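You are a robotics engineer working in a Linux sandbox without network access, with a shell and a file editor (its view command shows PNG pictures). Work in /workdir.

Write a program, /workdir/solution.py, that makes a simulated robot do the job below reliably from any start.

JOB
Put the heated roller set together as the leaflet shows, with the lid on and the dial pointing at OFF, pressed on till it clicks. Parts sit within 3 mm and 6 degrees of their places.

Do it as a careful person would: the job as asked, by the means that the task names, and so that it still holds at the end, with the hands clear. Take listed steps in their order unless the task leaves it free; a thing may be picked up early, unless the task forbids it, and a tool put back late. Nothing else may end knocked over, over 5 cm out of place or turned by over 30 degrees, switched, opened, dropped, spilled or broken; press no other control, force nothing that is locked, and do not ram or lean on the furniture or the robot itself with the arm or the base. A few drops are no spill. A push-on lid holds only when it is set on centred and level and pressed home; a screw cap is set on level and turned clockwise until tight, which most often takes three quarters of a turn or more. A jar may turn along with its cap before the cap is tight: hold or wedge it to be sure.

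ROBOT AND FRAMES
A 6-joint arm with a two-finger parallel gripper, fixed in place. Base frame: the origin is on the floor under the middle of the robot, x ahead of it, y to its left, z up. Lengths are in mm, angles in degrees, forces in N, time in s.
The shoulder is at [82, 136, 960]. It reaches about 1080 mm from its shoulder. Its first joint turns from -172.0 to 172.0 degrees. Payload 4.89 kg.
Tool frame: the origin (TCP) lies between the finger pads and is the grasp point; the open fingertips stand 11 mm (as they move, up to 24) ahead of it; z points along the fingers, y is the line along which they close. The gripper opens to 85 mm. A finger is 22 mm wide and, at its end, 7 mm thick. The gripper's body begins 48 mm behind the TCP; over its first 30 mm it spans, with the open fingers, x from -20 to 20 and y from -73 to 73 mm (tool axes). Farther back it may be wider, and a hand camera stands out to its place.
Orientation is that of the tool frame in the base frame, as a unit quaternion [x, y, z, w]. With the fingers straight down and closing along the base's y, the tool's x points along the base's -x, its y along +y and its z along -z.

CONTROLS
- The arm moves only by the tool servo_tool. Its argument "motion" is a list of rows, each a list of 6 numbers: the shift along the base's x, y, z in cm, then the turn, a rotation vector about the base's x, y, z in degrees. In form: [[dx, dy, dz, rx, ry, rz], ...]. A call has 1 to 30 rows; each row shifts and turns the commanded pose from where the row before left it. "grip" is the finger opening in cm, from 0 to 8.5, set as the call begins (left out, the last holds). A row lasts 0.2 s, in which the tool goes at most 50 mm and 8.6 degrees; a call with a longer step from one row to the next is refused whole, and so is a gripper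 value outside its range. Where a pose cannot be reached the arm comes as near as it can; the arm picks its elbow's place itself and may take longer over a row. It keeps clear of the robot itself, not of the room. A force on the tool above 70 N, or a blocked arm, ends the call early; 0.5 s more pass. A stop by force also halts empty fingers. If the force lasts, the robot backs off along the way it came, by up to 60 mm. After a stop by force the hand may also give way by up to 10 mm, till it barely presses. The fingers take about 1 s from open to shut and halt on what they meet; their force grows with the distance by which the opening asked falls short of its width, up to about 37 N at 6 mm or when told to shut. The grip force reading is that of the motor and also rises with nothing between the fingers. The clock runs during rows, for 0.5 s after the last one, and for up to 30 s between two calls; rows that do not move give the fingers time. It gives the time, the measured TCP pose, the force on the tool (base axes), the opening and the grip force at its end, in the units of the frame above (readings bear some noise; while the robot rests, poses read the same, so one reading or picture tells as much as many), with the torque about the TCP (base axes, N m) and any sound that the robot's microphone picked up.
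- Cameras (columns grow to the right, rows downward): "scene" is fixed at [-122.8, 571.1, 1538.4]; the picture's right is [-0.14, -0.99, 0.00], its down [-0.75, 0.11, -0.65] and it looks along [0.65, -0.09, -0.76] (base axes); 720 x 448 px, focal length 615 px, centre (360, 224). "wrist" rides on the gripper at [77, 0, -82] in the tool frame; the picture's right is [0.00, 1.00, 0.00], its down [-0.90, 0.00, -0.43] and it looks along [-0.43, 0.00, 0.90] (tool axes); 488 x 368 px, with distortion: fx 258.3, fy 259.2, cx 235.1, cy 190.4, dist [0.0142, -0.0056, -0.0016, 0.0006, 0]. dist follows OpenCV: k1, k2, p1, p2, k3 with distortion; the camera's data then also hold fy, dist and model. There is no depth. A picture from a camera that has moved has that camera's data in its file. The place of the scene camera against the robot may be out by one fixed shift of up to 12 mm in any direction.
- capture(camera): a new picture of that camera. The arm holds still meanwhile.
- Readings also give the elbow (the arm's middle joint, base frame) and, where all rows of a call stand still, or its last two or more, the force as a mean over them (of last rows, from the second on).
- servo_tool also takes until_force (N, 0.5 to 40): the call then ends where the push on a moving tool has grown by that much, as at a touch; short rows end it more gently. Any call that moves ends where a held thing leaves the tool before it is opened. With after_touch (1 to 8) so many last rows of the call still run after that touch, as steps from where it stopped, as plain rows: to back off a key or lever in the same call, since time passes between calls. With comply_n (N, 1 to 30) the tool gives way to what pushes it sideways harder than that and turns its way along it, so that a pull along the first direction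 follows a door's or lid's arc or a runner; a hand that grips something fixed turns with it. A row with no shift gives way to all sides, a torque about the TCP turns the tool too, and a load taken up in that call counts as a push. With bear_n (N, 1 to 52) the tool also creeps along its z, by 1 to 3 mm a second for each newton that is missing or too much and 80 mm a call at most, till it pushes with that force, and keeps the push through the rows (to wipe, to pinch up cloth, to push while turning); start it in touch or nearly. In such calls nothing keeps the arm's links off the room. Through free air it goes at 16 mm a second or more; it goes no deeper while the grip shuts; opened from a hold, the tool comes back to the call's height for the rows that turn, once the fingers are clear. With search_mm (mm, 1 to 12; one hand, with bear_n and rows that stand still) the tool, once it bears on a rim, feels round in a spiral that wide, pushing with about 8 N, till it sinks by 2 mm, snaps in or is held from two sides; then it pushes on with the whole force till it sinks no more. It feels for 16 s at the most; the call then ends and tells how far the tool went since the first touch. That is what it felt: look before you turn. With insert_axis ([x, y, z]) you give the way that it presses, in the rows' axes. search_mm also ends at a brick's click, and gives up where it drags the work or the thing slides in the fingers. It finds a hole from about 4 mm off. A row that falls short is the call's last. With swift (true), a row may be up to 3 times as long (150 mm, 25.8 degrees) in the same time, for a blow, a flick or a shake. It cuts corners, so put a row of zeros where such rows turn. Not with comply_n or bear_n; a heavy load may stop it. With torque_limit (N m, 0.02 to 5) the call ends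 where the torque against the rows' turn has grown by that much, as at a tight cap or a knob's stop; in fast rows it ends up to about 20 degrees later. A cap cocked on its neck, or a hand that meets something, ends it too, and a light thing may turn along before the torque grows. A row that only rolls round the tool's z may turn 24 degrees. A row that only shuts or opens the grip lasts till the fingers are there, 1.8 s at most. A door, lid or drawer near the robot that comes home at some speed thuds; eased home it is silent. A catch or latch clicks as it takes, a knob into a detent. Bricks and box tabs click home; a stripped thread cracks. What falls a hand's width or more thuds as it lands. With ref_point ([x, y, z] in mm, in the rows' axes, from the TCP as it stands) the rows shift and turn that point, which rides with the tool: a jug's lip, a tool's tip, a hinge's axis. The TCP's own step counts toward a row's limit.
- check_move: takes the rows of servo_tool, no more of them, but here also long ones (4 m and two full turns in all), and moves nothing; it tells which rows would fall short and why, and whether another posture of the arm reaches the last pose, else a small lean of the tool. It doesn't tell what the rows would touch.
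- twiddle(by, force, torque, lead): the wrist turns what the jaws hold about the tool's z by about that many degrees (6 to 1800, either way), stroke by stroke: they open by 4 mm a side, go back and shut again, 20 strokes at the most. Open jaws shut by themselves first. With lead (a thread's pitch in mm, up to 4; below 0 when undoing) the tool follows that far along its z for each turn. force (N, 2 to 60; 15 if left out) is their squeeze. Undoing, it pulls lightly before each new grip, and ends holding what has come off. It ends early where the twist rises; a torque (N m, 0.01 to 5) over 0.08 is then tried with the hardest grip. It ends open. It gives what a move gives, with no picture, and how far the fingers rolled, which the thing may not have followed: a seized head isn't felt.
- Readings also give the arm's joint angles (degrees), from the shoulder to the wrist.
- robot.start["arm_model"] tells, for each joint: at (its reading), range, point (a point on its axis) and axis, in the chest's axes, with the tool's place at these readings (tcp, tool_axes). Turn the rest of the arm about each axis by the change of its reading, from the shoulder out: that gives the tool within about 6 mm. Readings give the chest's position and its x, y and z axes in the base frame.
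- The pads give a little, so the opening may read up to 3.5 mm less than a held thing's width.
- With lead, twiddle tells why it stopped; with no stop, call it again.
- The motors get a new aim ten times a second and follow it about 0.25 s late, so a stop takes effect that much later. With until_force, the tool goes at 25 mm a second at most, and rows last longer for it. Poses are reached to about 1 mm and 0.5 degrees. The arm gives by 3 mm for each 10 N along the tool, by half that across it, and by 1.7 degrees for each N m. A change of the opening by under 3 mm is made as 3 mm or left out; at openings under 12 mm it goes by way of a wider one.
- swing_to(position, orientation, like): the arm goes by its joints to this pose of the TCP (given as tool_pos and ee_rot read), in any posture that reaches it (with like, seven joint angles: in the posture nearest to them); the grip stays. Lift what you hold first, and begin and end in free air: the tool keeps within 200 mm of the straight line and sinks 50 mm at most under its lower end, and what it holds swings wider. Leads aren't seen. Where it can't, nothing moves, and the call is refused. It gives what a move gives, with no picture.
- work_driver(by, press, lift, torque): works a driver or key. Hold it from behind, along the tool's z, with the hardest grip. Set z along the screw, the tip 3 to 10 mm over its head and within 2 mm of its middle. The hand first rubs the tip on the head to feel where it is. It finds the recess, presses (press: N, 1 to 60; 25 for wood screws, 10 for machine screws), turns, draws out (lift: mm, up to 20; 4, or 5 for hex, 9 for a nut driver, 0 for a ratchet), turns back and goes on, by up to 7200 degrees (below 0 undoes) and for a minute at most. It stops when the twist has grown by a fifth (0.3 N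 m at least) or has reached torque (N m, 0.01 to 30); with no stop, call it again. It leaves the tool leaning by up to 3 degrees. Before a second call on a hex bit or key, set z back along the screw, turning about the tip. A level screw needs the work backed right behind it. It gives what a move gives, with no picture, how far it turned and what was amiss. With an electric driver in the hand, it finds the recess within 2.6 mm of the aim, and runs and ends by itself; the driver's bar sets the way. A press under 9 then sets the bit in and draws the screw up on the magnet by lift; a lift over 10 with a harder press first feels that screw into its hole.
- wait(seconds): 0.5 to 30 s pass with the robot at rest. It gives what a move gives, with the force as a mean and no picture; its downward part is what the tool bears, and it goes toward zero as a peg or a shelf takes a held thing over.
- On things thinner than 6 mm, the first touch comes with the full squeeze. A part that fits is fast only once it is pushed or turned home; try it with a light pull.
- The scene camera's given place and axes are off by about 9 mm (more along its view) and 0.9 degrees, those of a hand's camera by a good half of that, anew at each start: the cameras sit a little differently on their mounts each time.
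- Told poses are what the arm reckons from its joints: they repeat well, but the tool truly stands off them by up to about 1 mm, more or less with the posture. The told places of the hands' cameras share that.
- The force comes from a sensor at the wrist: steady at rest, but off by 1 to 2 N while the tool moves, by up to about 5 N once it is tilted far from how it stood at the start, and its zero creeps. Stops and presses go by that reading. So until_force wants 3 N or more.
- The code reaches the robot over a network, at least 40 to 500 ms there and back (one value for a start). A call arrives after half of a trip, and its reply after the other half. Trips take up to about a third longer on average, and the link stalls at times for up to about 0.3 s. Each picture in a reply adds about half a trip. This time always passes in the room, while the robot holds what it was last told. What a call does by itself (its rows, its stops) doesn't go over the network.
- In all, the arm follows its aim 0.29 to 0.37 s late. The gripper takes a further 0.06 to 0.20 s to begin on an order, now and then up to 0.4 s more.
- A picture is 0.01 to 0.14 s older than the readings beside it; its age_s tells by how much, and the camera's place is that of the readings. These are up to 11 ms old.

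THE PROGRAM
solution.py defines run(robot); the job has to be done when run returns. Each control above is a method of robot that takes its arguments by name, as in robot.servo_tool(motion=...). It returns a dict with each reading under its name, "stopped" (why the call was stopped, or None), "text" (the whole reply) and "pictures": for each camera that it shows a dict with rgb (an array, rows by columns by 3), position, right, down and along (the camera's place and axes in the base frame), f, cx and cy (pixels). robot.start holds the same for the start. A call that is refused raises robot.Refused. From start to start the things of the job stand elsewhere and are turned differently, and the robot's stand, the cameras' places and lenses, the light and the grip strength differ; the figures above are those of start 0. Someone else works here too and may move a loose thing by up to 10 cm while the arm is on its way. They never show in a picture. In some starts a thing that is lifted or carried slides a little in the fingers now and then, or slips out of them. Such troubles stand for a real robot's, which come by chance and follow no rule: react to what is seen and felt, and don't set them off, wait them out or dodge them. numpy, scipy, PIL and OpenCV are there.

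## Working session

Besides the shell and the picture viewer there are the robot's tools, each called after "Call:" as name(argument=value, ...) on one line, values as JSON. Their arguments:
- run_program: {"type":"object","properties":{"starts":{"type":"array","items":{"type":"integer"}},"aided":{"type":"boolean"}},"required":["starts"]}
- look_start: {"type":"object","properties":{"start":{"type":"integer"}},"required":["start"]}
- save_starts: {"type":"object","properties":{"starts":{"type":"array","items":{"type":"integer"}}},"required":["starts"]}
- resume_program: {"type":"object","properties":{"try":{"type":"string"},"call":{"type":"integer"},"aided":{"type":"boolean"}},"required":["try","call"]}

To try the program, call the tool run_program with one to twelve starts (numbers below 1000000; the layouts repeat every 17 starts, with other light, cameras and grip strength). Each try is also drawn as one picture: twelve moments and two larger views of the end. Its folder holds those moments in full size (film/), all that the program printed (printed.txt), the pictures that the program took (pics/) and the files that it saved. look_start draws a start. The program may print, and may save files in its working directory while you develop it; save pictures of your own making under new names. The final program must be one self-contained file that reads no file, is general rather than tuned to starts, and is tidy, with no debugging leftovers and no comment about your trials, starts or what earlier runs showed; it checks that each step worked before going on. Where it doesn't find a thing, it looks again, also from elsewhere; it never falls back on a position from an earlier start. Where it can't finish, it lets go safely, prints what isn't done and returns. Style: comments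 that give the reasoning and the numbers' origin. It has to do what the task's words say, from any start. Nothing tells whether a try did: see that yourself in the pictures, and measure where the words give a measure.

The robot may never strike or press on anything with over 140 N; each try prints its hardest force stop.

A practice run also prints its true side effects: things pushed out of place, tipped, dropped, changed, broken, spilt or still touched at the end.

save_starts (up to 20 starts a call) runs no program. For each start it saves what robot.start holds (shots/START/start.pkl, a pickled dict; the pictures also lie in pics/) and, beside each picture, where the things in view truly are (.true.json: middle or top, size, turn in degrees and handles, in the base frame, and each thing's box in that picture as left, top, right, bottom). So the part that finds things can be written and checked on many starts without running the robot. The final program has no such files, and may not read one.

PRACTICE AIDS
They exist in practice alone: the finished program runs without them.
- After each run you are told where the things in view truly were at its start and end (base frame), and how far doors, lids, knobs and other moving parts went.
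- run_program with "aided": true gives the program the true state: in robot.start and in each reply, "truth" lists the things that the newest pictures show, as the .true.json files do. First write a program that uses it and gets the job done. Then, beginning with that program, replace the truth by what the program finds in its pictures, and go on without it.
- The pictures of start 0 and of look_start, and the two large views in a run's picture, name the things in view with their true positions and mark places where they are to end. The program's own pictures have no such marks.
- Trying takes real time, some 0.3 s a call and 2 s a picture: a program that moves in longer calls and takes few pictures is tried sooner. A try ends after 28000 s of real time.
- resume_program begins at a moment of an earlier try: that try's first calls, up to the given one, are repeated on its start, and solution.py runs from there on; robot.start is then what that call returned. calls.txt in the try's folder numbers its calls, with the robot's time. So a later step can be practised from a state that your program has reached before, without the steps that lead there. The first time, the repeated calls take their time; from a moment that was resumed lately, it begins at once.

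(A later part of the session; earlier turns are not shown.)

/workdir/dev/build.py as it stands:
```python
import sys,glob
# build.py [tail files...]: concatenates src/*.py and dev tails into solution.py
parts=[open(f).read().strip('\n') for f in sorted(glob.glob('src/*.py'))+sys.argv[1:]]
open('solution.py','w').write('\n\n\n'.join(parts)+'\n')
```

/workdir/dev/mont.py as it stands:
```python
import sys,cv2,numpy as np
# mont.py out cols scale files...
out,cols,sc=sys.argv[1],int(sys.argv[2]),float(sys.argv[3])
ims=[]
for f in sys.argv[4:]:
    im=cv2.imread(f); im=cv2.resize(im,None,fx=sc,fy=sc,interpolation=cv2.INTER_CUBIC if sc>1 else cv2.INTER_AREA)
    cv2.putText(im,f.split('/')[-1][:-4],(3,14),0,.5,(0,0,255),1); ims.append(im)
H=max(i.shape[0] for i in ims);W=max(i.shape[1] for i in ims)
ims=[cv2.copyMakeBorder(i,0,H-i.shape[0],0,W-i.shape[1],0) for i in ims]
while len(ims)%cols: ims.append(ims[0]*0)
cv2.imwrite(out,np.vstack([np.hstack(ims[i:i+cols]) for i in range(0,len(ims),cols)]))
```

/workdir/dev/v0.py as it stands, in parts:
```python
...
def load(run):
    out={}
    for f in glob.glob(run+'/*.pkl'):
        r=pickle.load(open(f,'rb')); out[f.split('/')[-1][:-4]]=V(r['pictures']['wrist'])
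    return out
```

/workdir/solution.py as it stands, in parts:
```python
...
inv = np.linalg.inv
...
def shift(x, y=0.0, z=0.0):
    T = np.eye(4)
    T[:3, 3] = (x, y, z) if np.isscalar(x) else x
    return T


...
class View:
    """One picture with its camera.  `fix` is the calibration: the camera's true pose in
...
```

View /tmp/m.png

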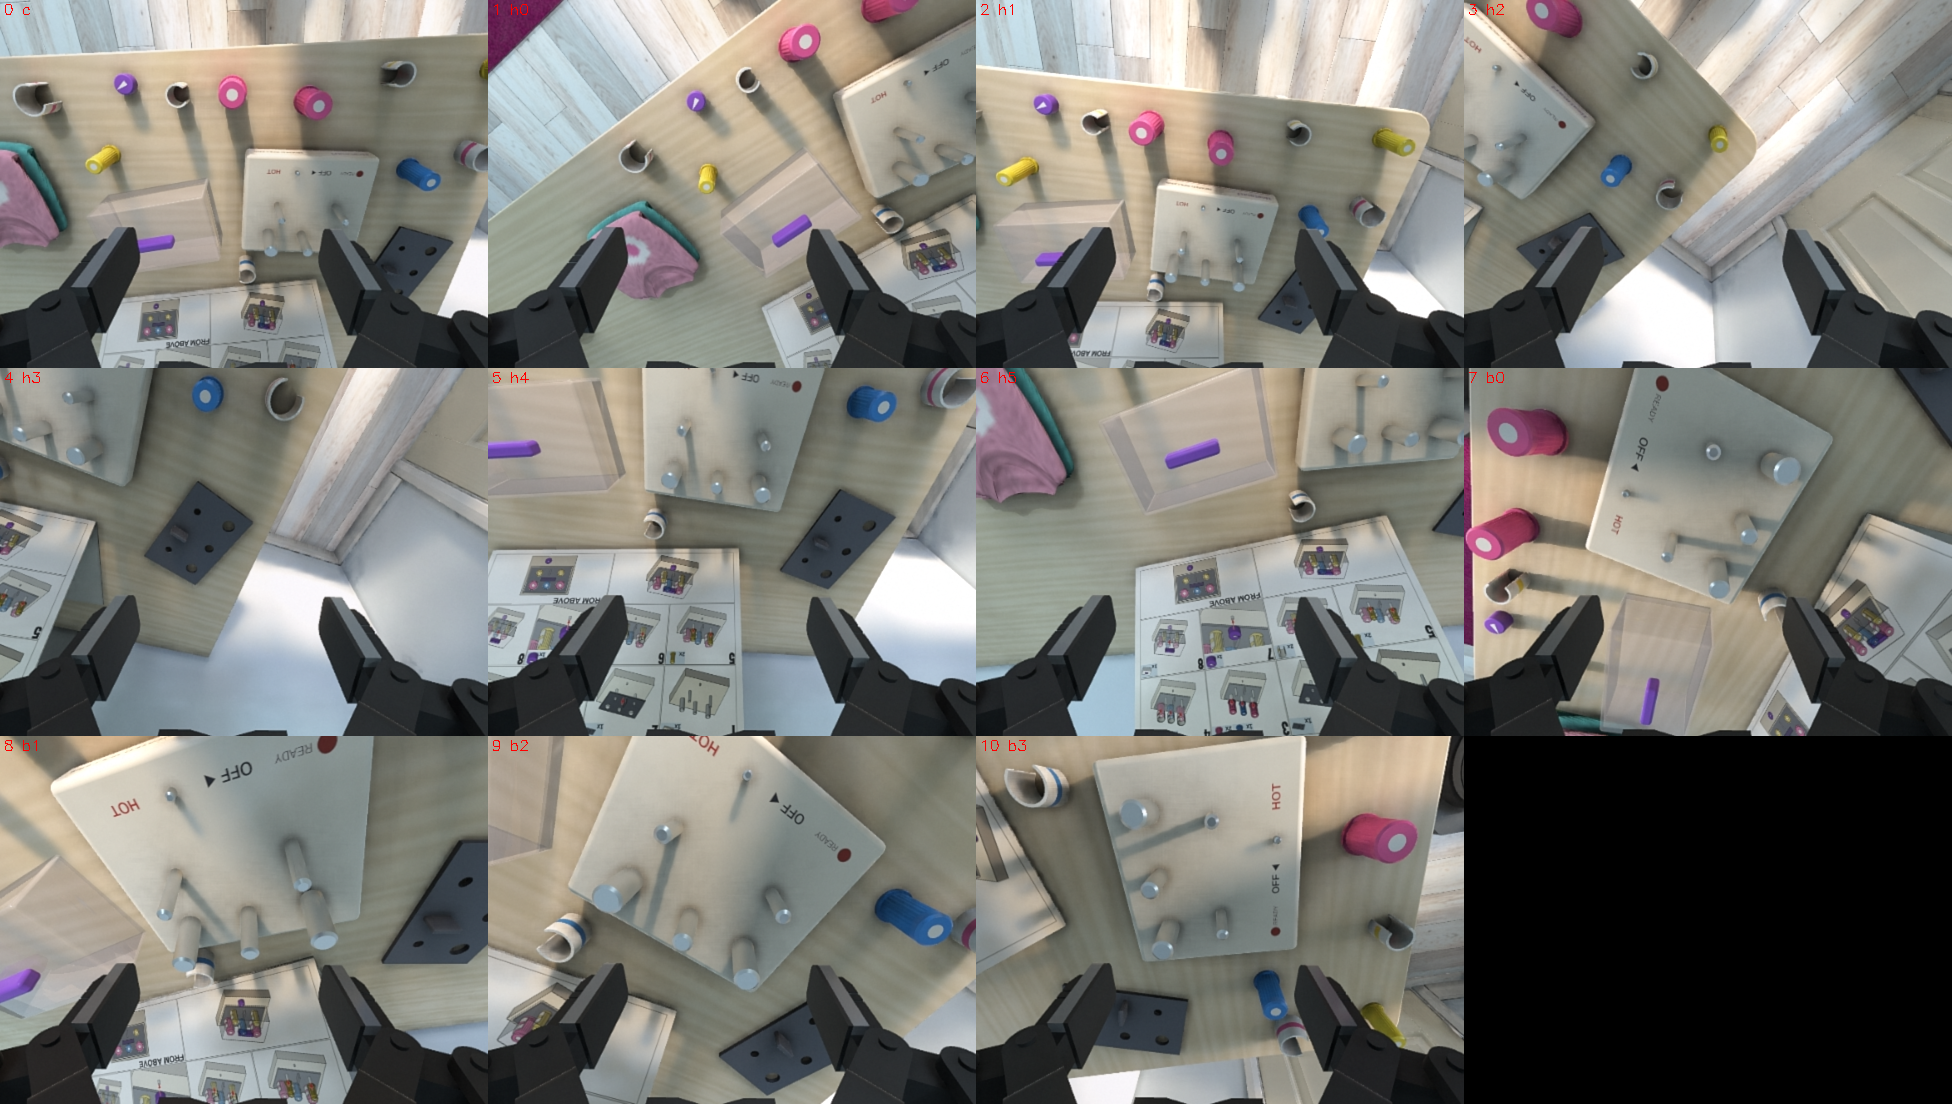

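View /tmp/m2.png

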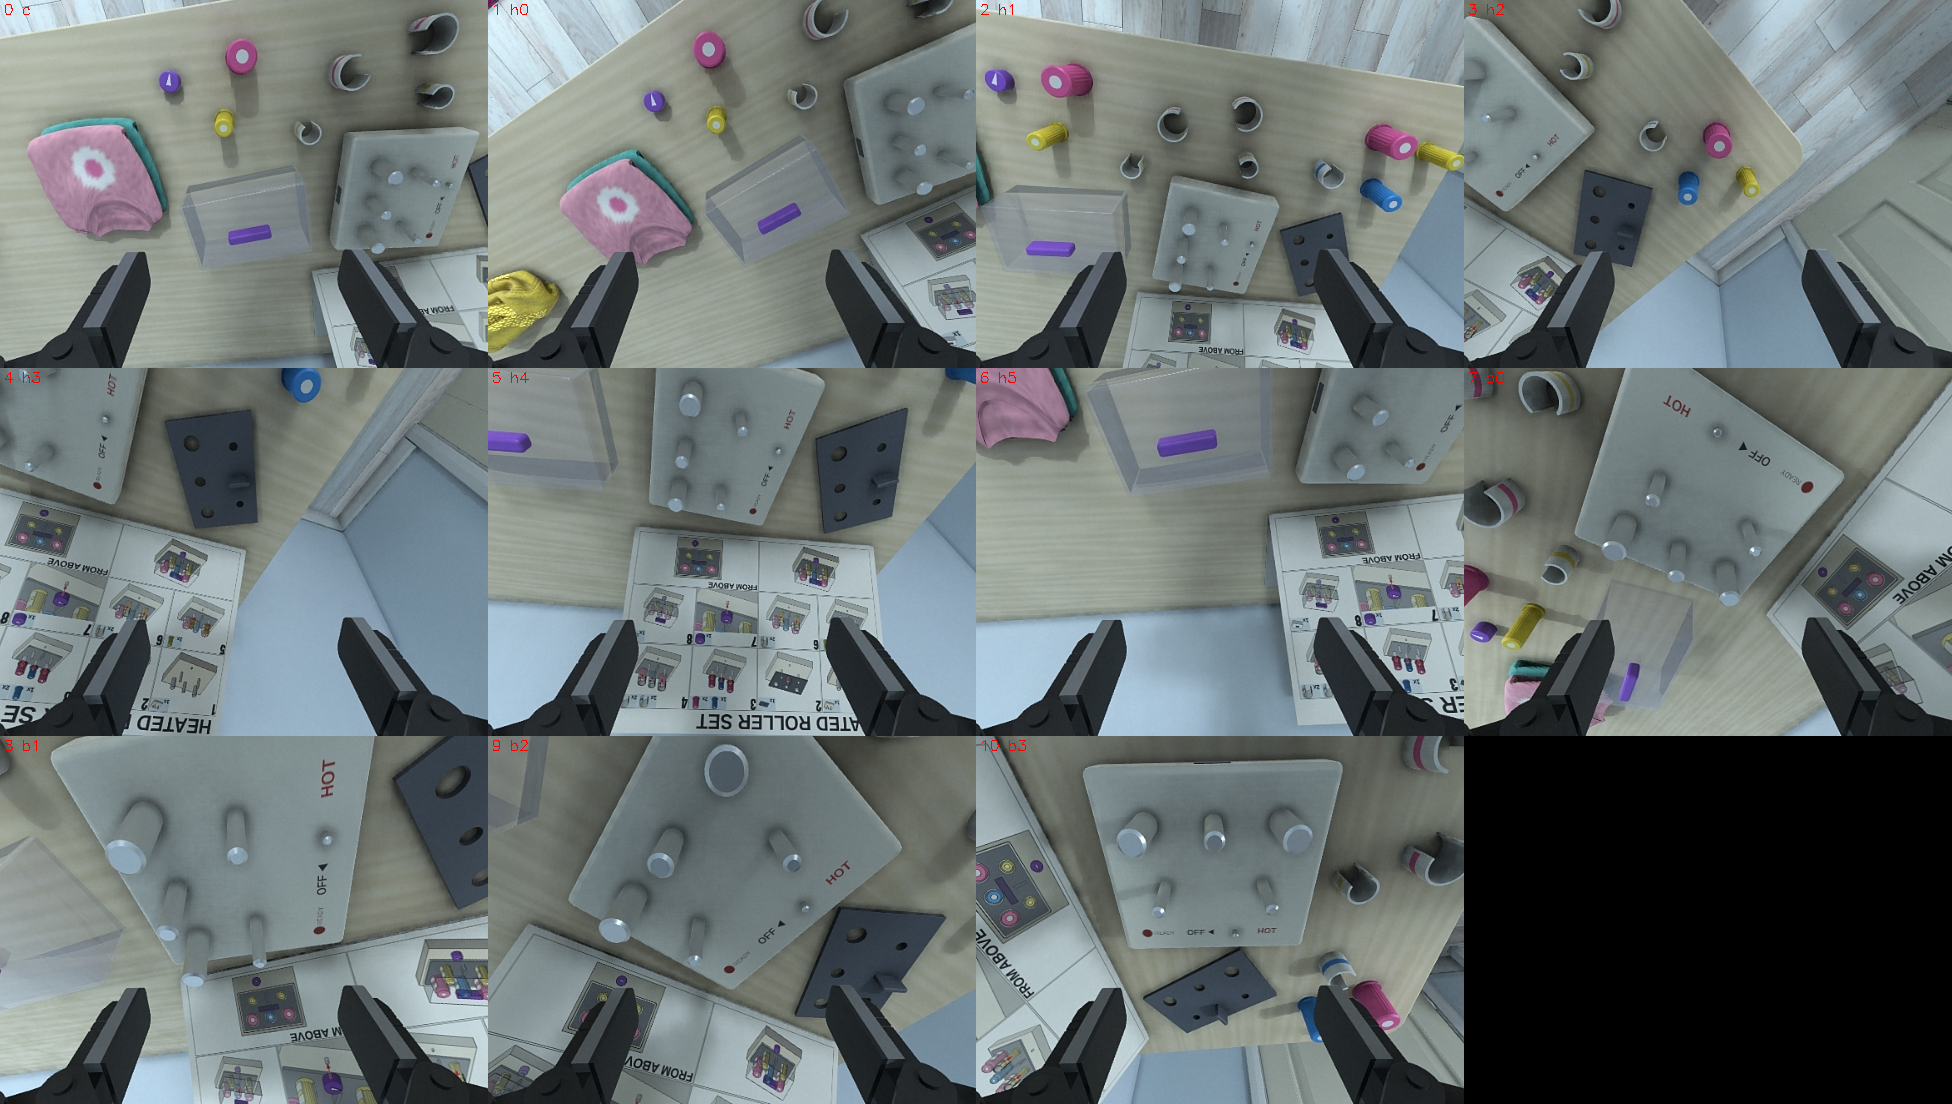

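```bash
cd /workdir; cat > /tmp/st.py <<'E'
import pickle,numpy as np,sys,glob
sys.path.insert(0,'.')
from solution import *
for r in ['runs/010_start1','runs/010_start16']:
    L=pickle.load(open(r+'/log.pkl','rb'))['log']
    for l in L[:3]:
        p=l['pic']; M=inv(l['tool'])@View(p).told
        print(p['f'],p['fy'],p['cx'],p['cy'],p['dist'],M[:3,3].round(1),M[:3,2].round(3),l['width'])
for i in sorted(glob.glob('shots/*'),key=lambda s:int(s[6:])):
    s=pickle.load(open(f'{i}/start.pkl','rb')); p=s['pictures']['wrist']
    T=shift(s['tool_pos']); T[:3,:3]=Rotation.from_quat(s['ee_rot']).as_matrix(); M=inv(T)@View(p).told
    print(i,p['f'],p['cx'],p['cy'],M[:3,3].round(1),M[:3,2].round(3),M[:3,0].round(3))
E
python /tmp/st.py; python dev/mont.py /tmp/m.png 6 0.65 $(for i in $(seq 0 21) 25 33; do ls shots/$i/pics/*wrist.png; done)
```

```text
258.3 259.2 235.1 190.4 [ 0.0142 -0.0056 -0.0016  0.0006  0.    ] [ 77.6   0.7 -82. ] [-0.432 -0.001  0.902] 85.0
258.3 259.2 235.1 190.4 [ 0.0142 -0.0056 -0.0016  0.0006  0.    ] [ 77.3   0.4 -82.3] [-0.431 -0.001  0.902] 85.0
258.3 259.2 235.1 190.4 [ 0.0142 -0.0056 -0.0016  0.0006  0.    ] [ 77.7   0.2 -82.4] [-0.431 -0.     0.902] 85.0
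258.3 259.2 235.1 190.4 [ 0.0142 -0.0056 -0.0016  0.0006  0.    ] [ 77.4   0.3 -82.1] [-0.432  0.     0.902] 85.1
258.3 259.2 235.1 190.4 [ 0.0142 -0.0056 -0.0016  0.0006  0.    ] [ 77.3   0.2 -82.1] [-0.431  0.     0.902] 85.1
258.3 259.2 235.1 190.4 [ 0.0142 -0.0056 -0.0016  0.0006  0.    ] [ 77.2   0.1 -82.3] [-0.431 -0.001  0.902] 85.1
shots/0 258.3 235.1 190.4 [ 76.8   0.3 -82.3] [-0.431 -0.     0.902] [-0.  1.  0.]
shots/1 258.3 235.1 190.4 [ 77.2   0.6 -82.2] [-0.431 -0.001  0.903] [-0.001  1.     0.001]
shots/2 258.3 235.1 190.4 [ 77.2   0.2 -82.3] [-0.43   0.001  0.903] [0.003 1.    0.   ]
shots/3 258.3 235.1 190.4 [ 77.4   0.5 -82.4] [-0.431 -0.     0.903] [0.001 1.    0.   ]
shots/4 258.3 235.1 190.4 [ 77.5   0.5 -82.2] [-0.431  0.     0.902] [0.002 1.    0.001]
shots/5 258.3 235.1 190.4 [ 77.3   0.2 -82.3] [-0.43   0.001  0.903] [-0.     1.    -0.001]
shots/6 258.3 235.1 190.4 [ 77.2   0.  -82.3] [-0.429 -0.001  0.903] [-0.     1.     0.001]
shots/7 258.3 235.1 190.4 [ 77.2   0.2 -82.5] [-0.431  0.     0.902] [0.001 1.    0.   ]
shots/8 258.3 235.1 190.4 [ 77.4   0.  -82.1] [-0.43   0.     0.903] [ 0.  1. -0.]
shots/9 258.3 235.1 190.4 [ 77.4   0.4 -82.3] [-0.432 -0.001  0.902] [-0.002  1.    -0.   ]
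shots/10 258.3 235.1 190.4 [ 77.    0.4 -82.4] [-0.431  0.     0.903] [-0.  1. -0.]
shots/11 258.3 235.1 190.4 [ 77.1   0.3 -82.1] [-0.431  0.001  0.903] [ 0.001  1.    -0.   ]
shots/12 258.3 235.1 190.4 [ 77.5   0.  -82.2] [-0.432  0.     0.902] [0.002 1.    0.001]
shots/13 258.3 235.1 190.4 [ 77.2  -0.1 -82.3] [-0.43   0.001  0.903] [ 0.     1.    -0.001]
shots/14 258.3 235.1 190.4 [ 77.1   0.8 -82.2] [-0.43  -0.001  0.903] [-0.001  1.     0.001]
shots/15 258.3 235.1 190.4 [ 77.2   0.5 -82.3] [-0.429 -0.     0.903] [-0.001  1.     0.   ]
shots/16 258.3 235.1 190.4 [ 77.4   0.5 -82.3] [-0.431 -0.     0.902] [-0.001  1.    -0.   ]
shots/17 258.3 235.1 190.4 [ 77.2   0.1 -82.2] [-0.431  0.     0.902] [ 0.  1. -0.]
shots/18 258.3 235.1 190.4 [ 77.2   0.3 -82.3] [-0.431 -0.001  0.902] [0.002 1.    0.002]
shots/19 258.3 235.1 190.4 [ 77.3   0.1 -82.2] [-0.431  0.     0.902] [0.002 1.    0.001]
shots/20 258.3 235.1 190.4 [ 77.1   0.1 -82.2] [-0.43   0.002  0.903] [ 0.002  1.    -0.001]
shots/21 258.3 235.1 190.4 [ 76.9   0.1 -82.4] [-0.431 -0.     0.902] [0. 1. 0.]
shots/25 258.3 235.1 190.4 [ 77.2   0.5 -82.3] [-0.43  -0.001  0.903] [0.    1.    0.001]
shots/33 258.3 235.1 190.4 [ 77.6   0.  -82.1] [-0.432 -0.001  0.902] [-0.     1.     0.001]
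shots/34 258.3 235.1 190.4 [ 76.2   0.3 -80. ] [-0.431 -0.001  0.902] [-0.001  1.     0.001]
shots/35 258.3 235.1 190.4 [ 77.4   0.  -82. ] [-0.431 -0.001  0.902] [0.    1.    0.001]
shots/42 258.3 235.1 190.4 [ 77.1   0.4 -82.1] [-0.432 -0.001  0.902] [-0.001  1.     0.001]
shots/50 258.3 235.1 190.4 [ 77.2   0.3 -82.3] [-0.43   0.001  0.903] [-0.001  1.    -0.001]
shots/52 258.3 235.1 190.4 [ 77.1  -0.  -82.1] [-0.431  0.     0.903] [0.001 1.    0.   ]
shots/59 258.3 235.1 190.4 [ 77.3   0.2 -82.3] [-0.43  -0.     0.903] [0.001 1.    0.001]
shots/67 258.3 235.1 190.4 [ 77.    0.2 -82.1] [-0.431  0.     0.903] [ 0.  1. -0.]
shots/1718 258.3 235.1 190.4 [ 77.2   0.3 -82.3] [-0.43  -0.     0.903] [-0.  1.  0.]
shots/1725 258.3 235.1 190.4 [ 77.5   0.2 -81.8] [-0.432  0.     0.902] [ 0.  1. -0.]
shots/1733 258.3 235.1 190.4 [ 77.4   0.  -82.1] [-0.43   0.001  0.903] [ 0.002  1.    -0.   ]
shots/5001 258.3 235.1 190.4 [ 76.9   0.2 -82.1] [-0.43  -0.001  0.903] [-0.001  1.     0.   ]
shots/5002 258.3 235.1 190.4 [ 77.5   0.3 -82. ] [-0.431  0.001  0.902] [ 0.     1.    -0.001]
shots/5003 258.3 235.1 190.4 [ 77.3   0.3 -82.1] [-0.43  -0.     0.903] [0.001 1.    0.001]
```

View /tmp/m.png

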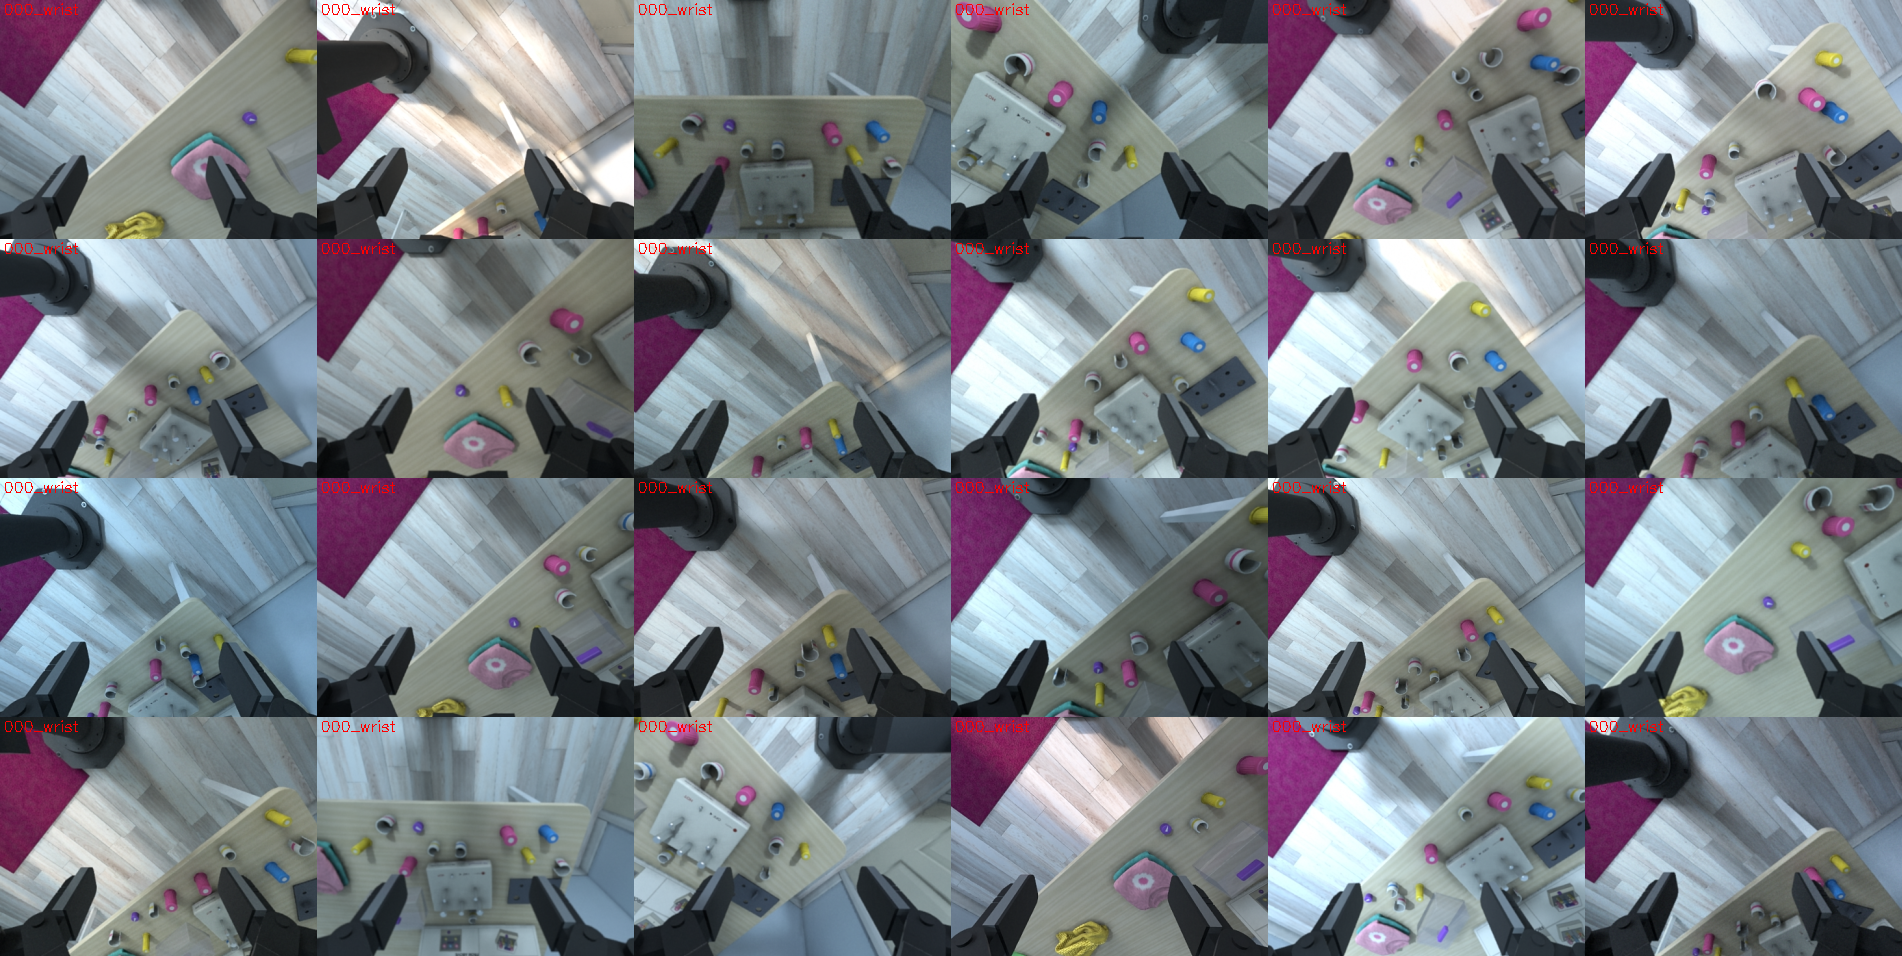

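```bash
cd /workdir; sed -i 's/^        print(name,lean.*$//; s/\[(-75,930.*\])/[(-80,940,(0,-10,-20,-30)),(-10,930,(-35,)),(10,940,(10,0,-10,-20,-30)),(80,940,(0,-10,-20,-30))])/' dev/t_survey.py; grep -n "80,940" dev/t_survey.py; python dev/build.py dev/t_survey.py; python -c "import solution"
```

```text
26:    for i,(dy,h,le) in enumerate([(-80,940,(0,-10,-20,-30)),(-10,930,(-35,)),(10,940,(10,0,-10,-20,-30)),(80,940,(0,-10,-20,-30))]):
```

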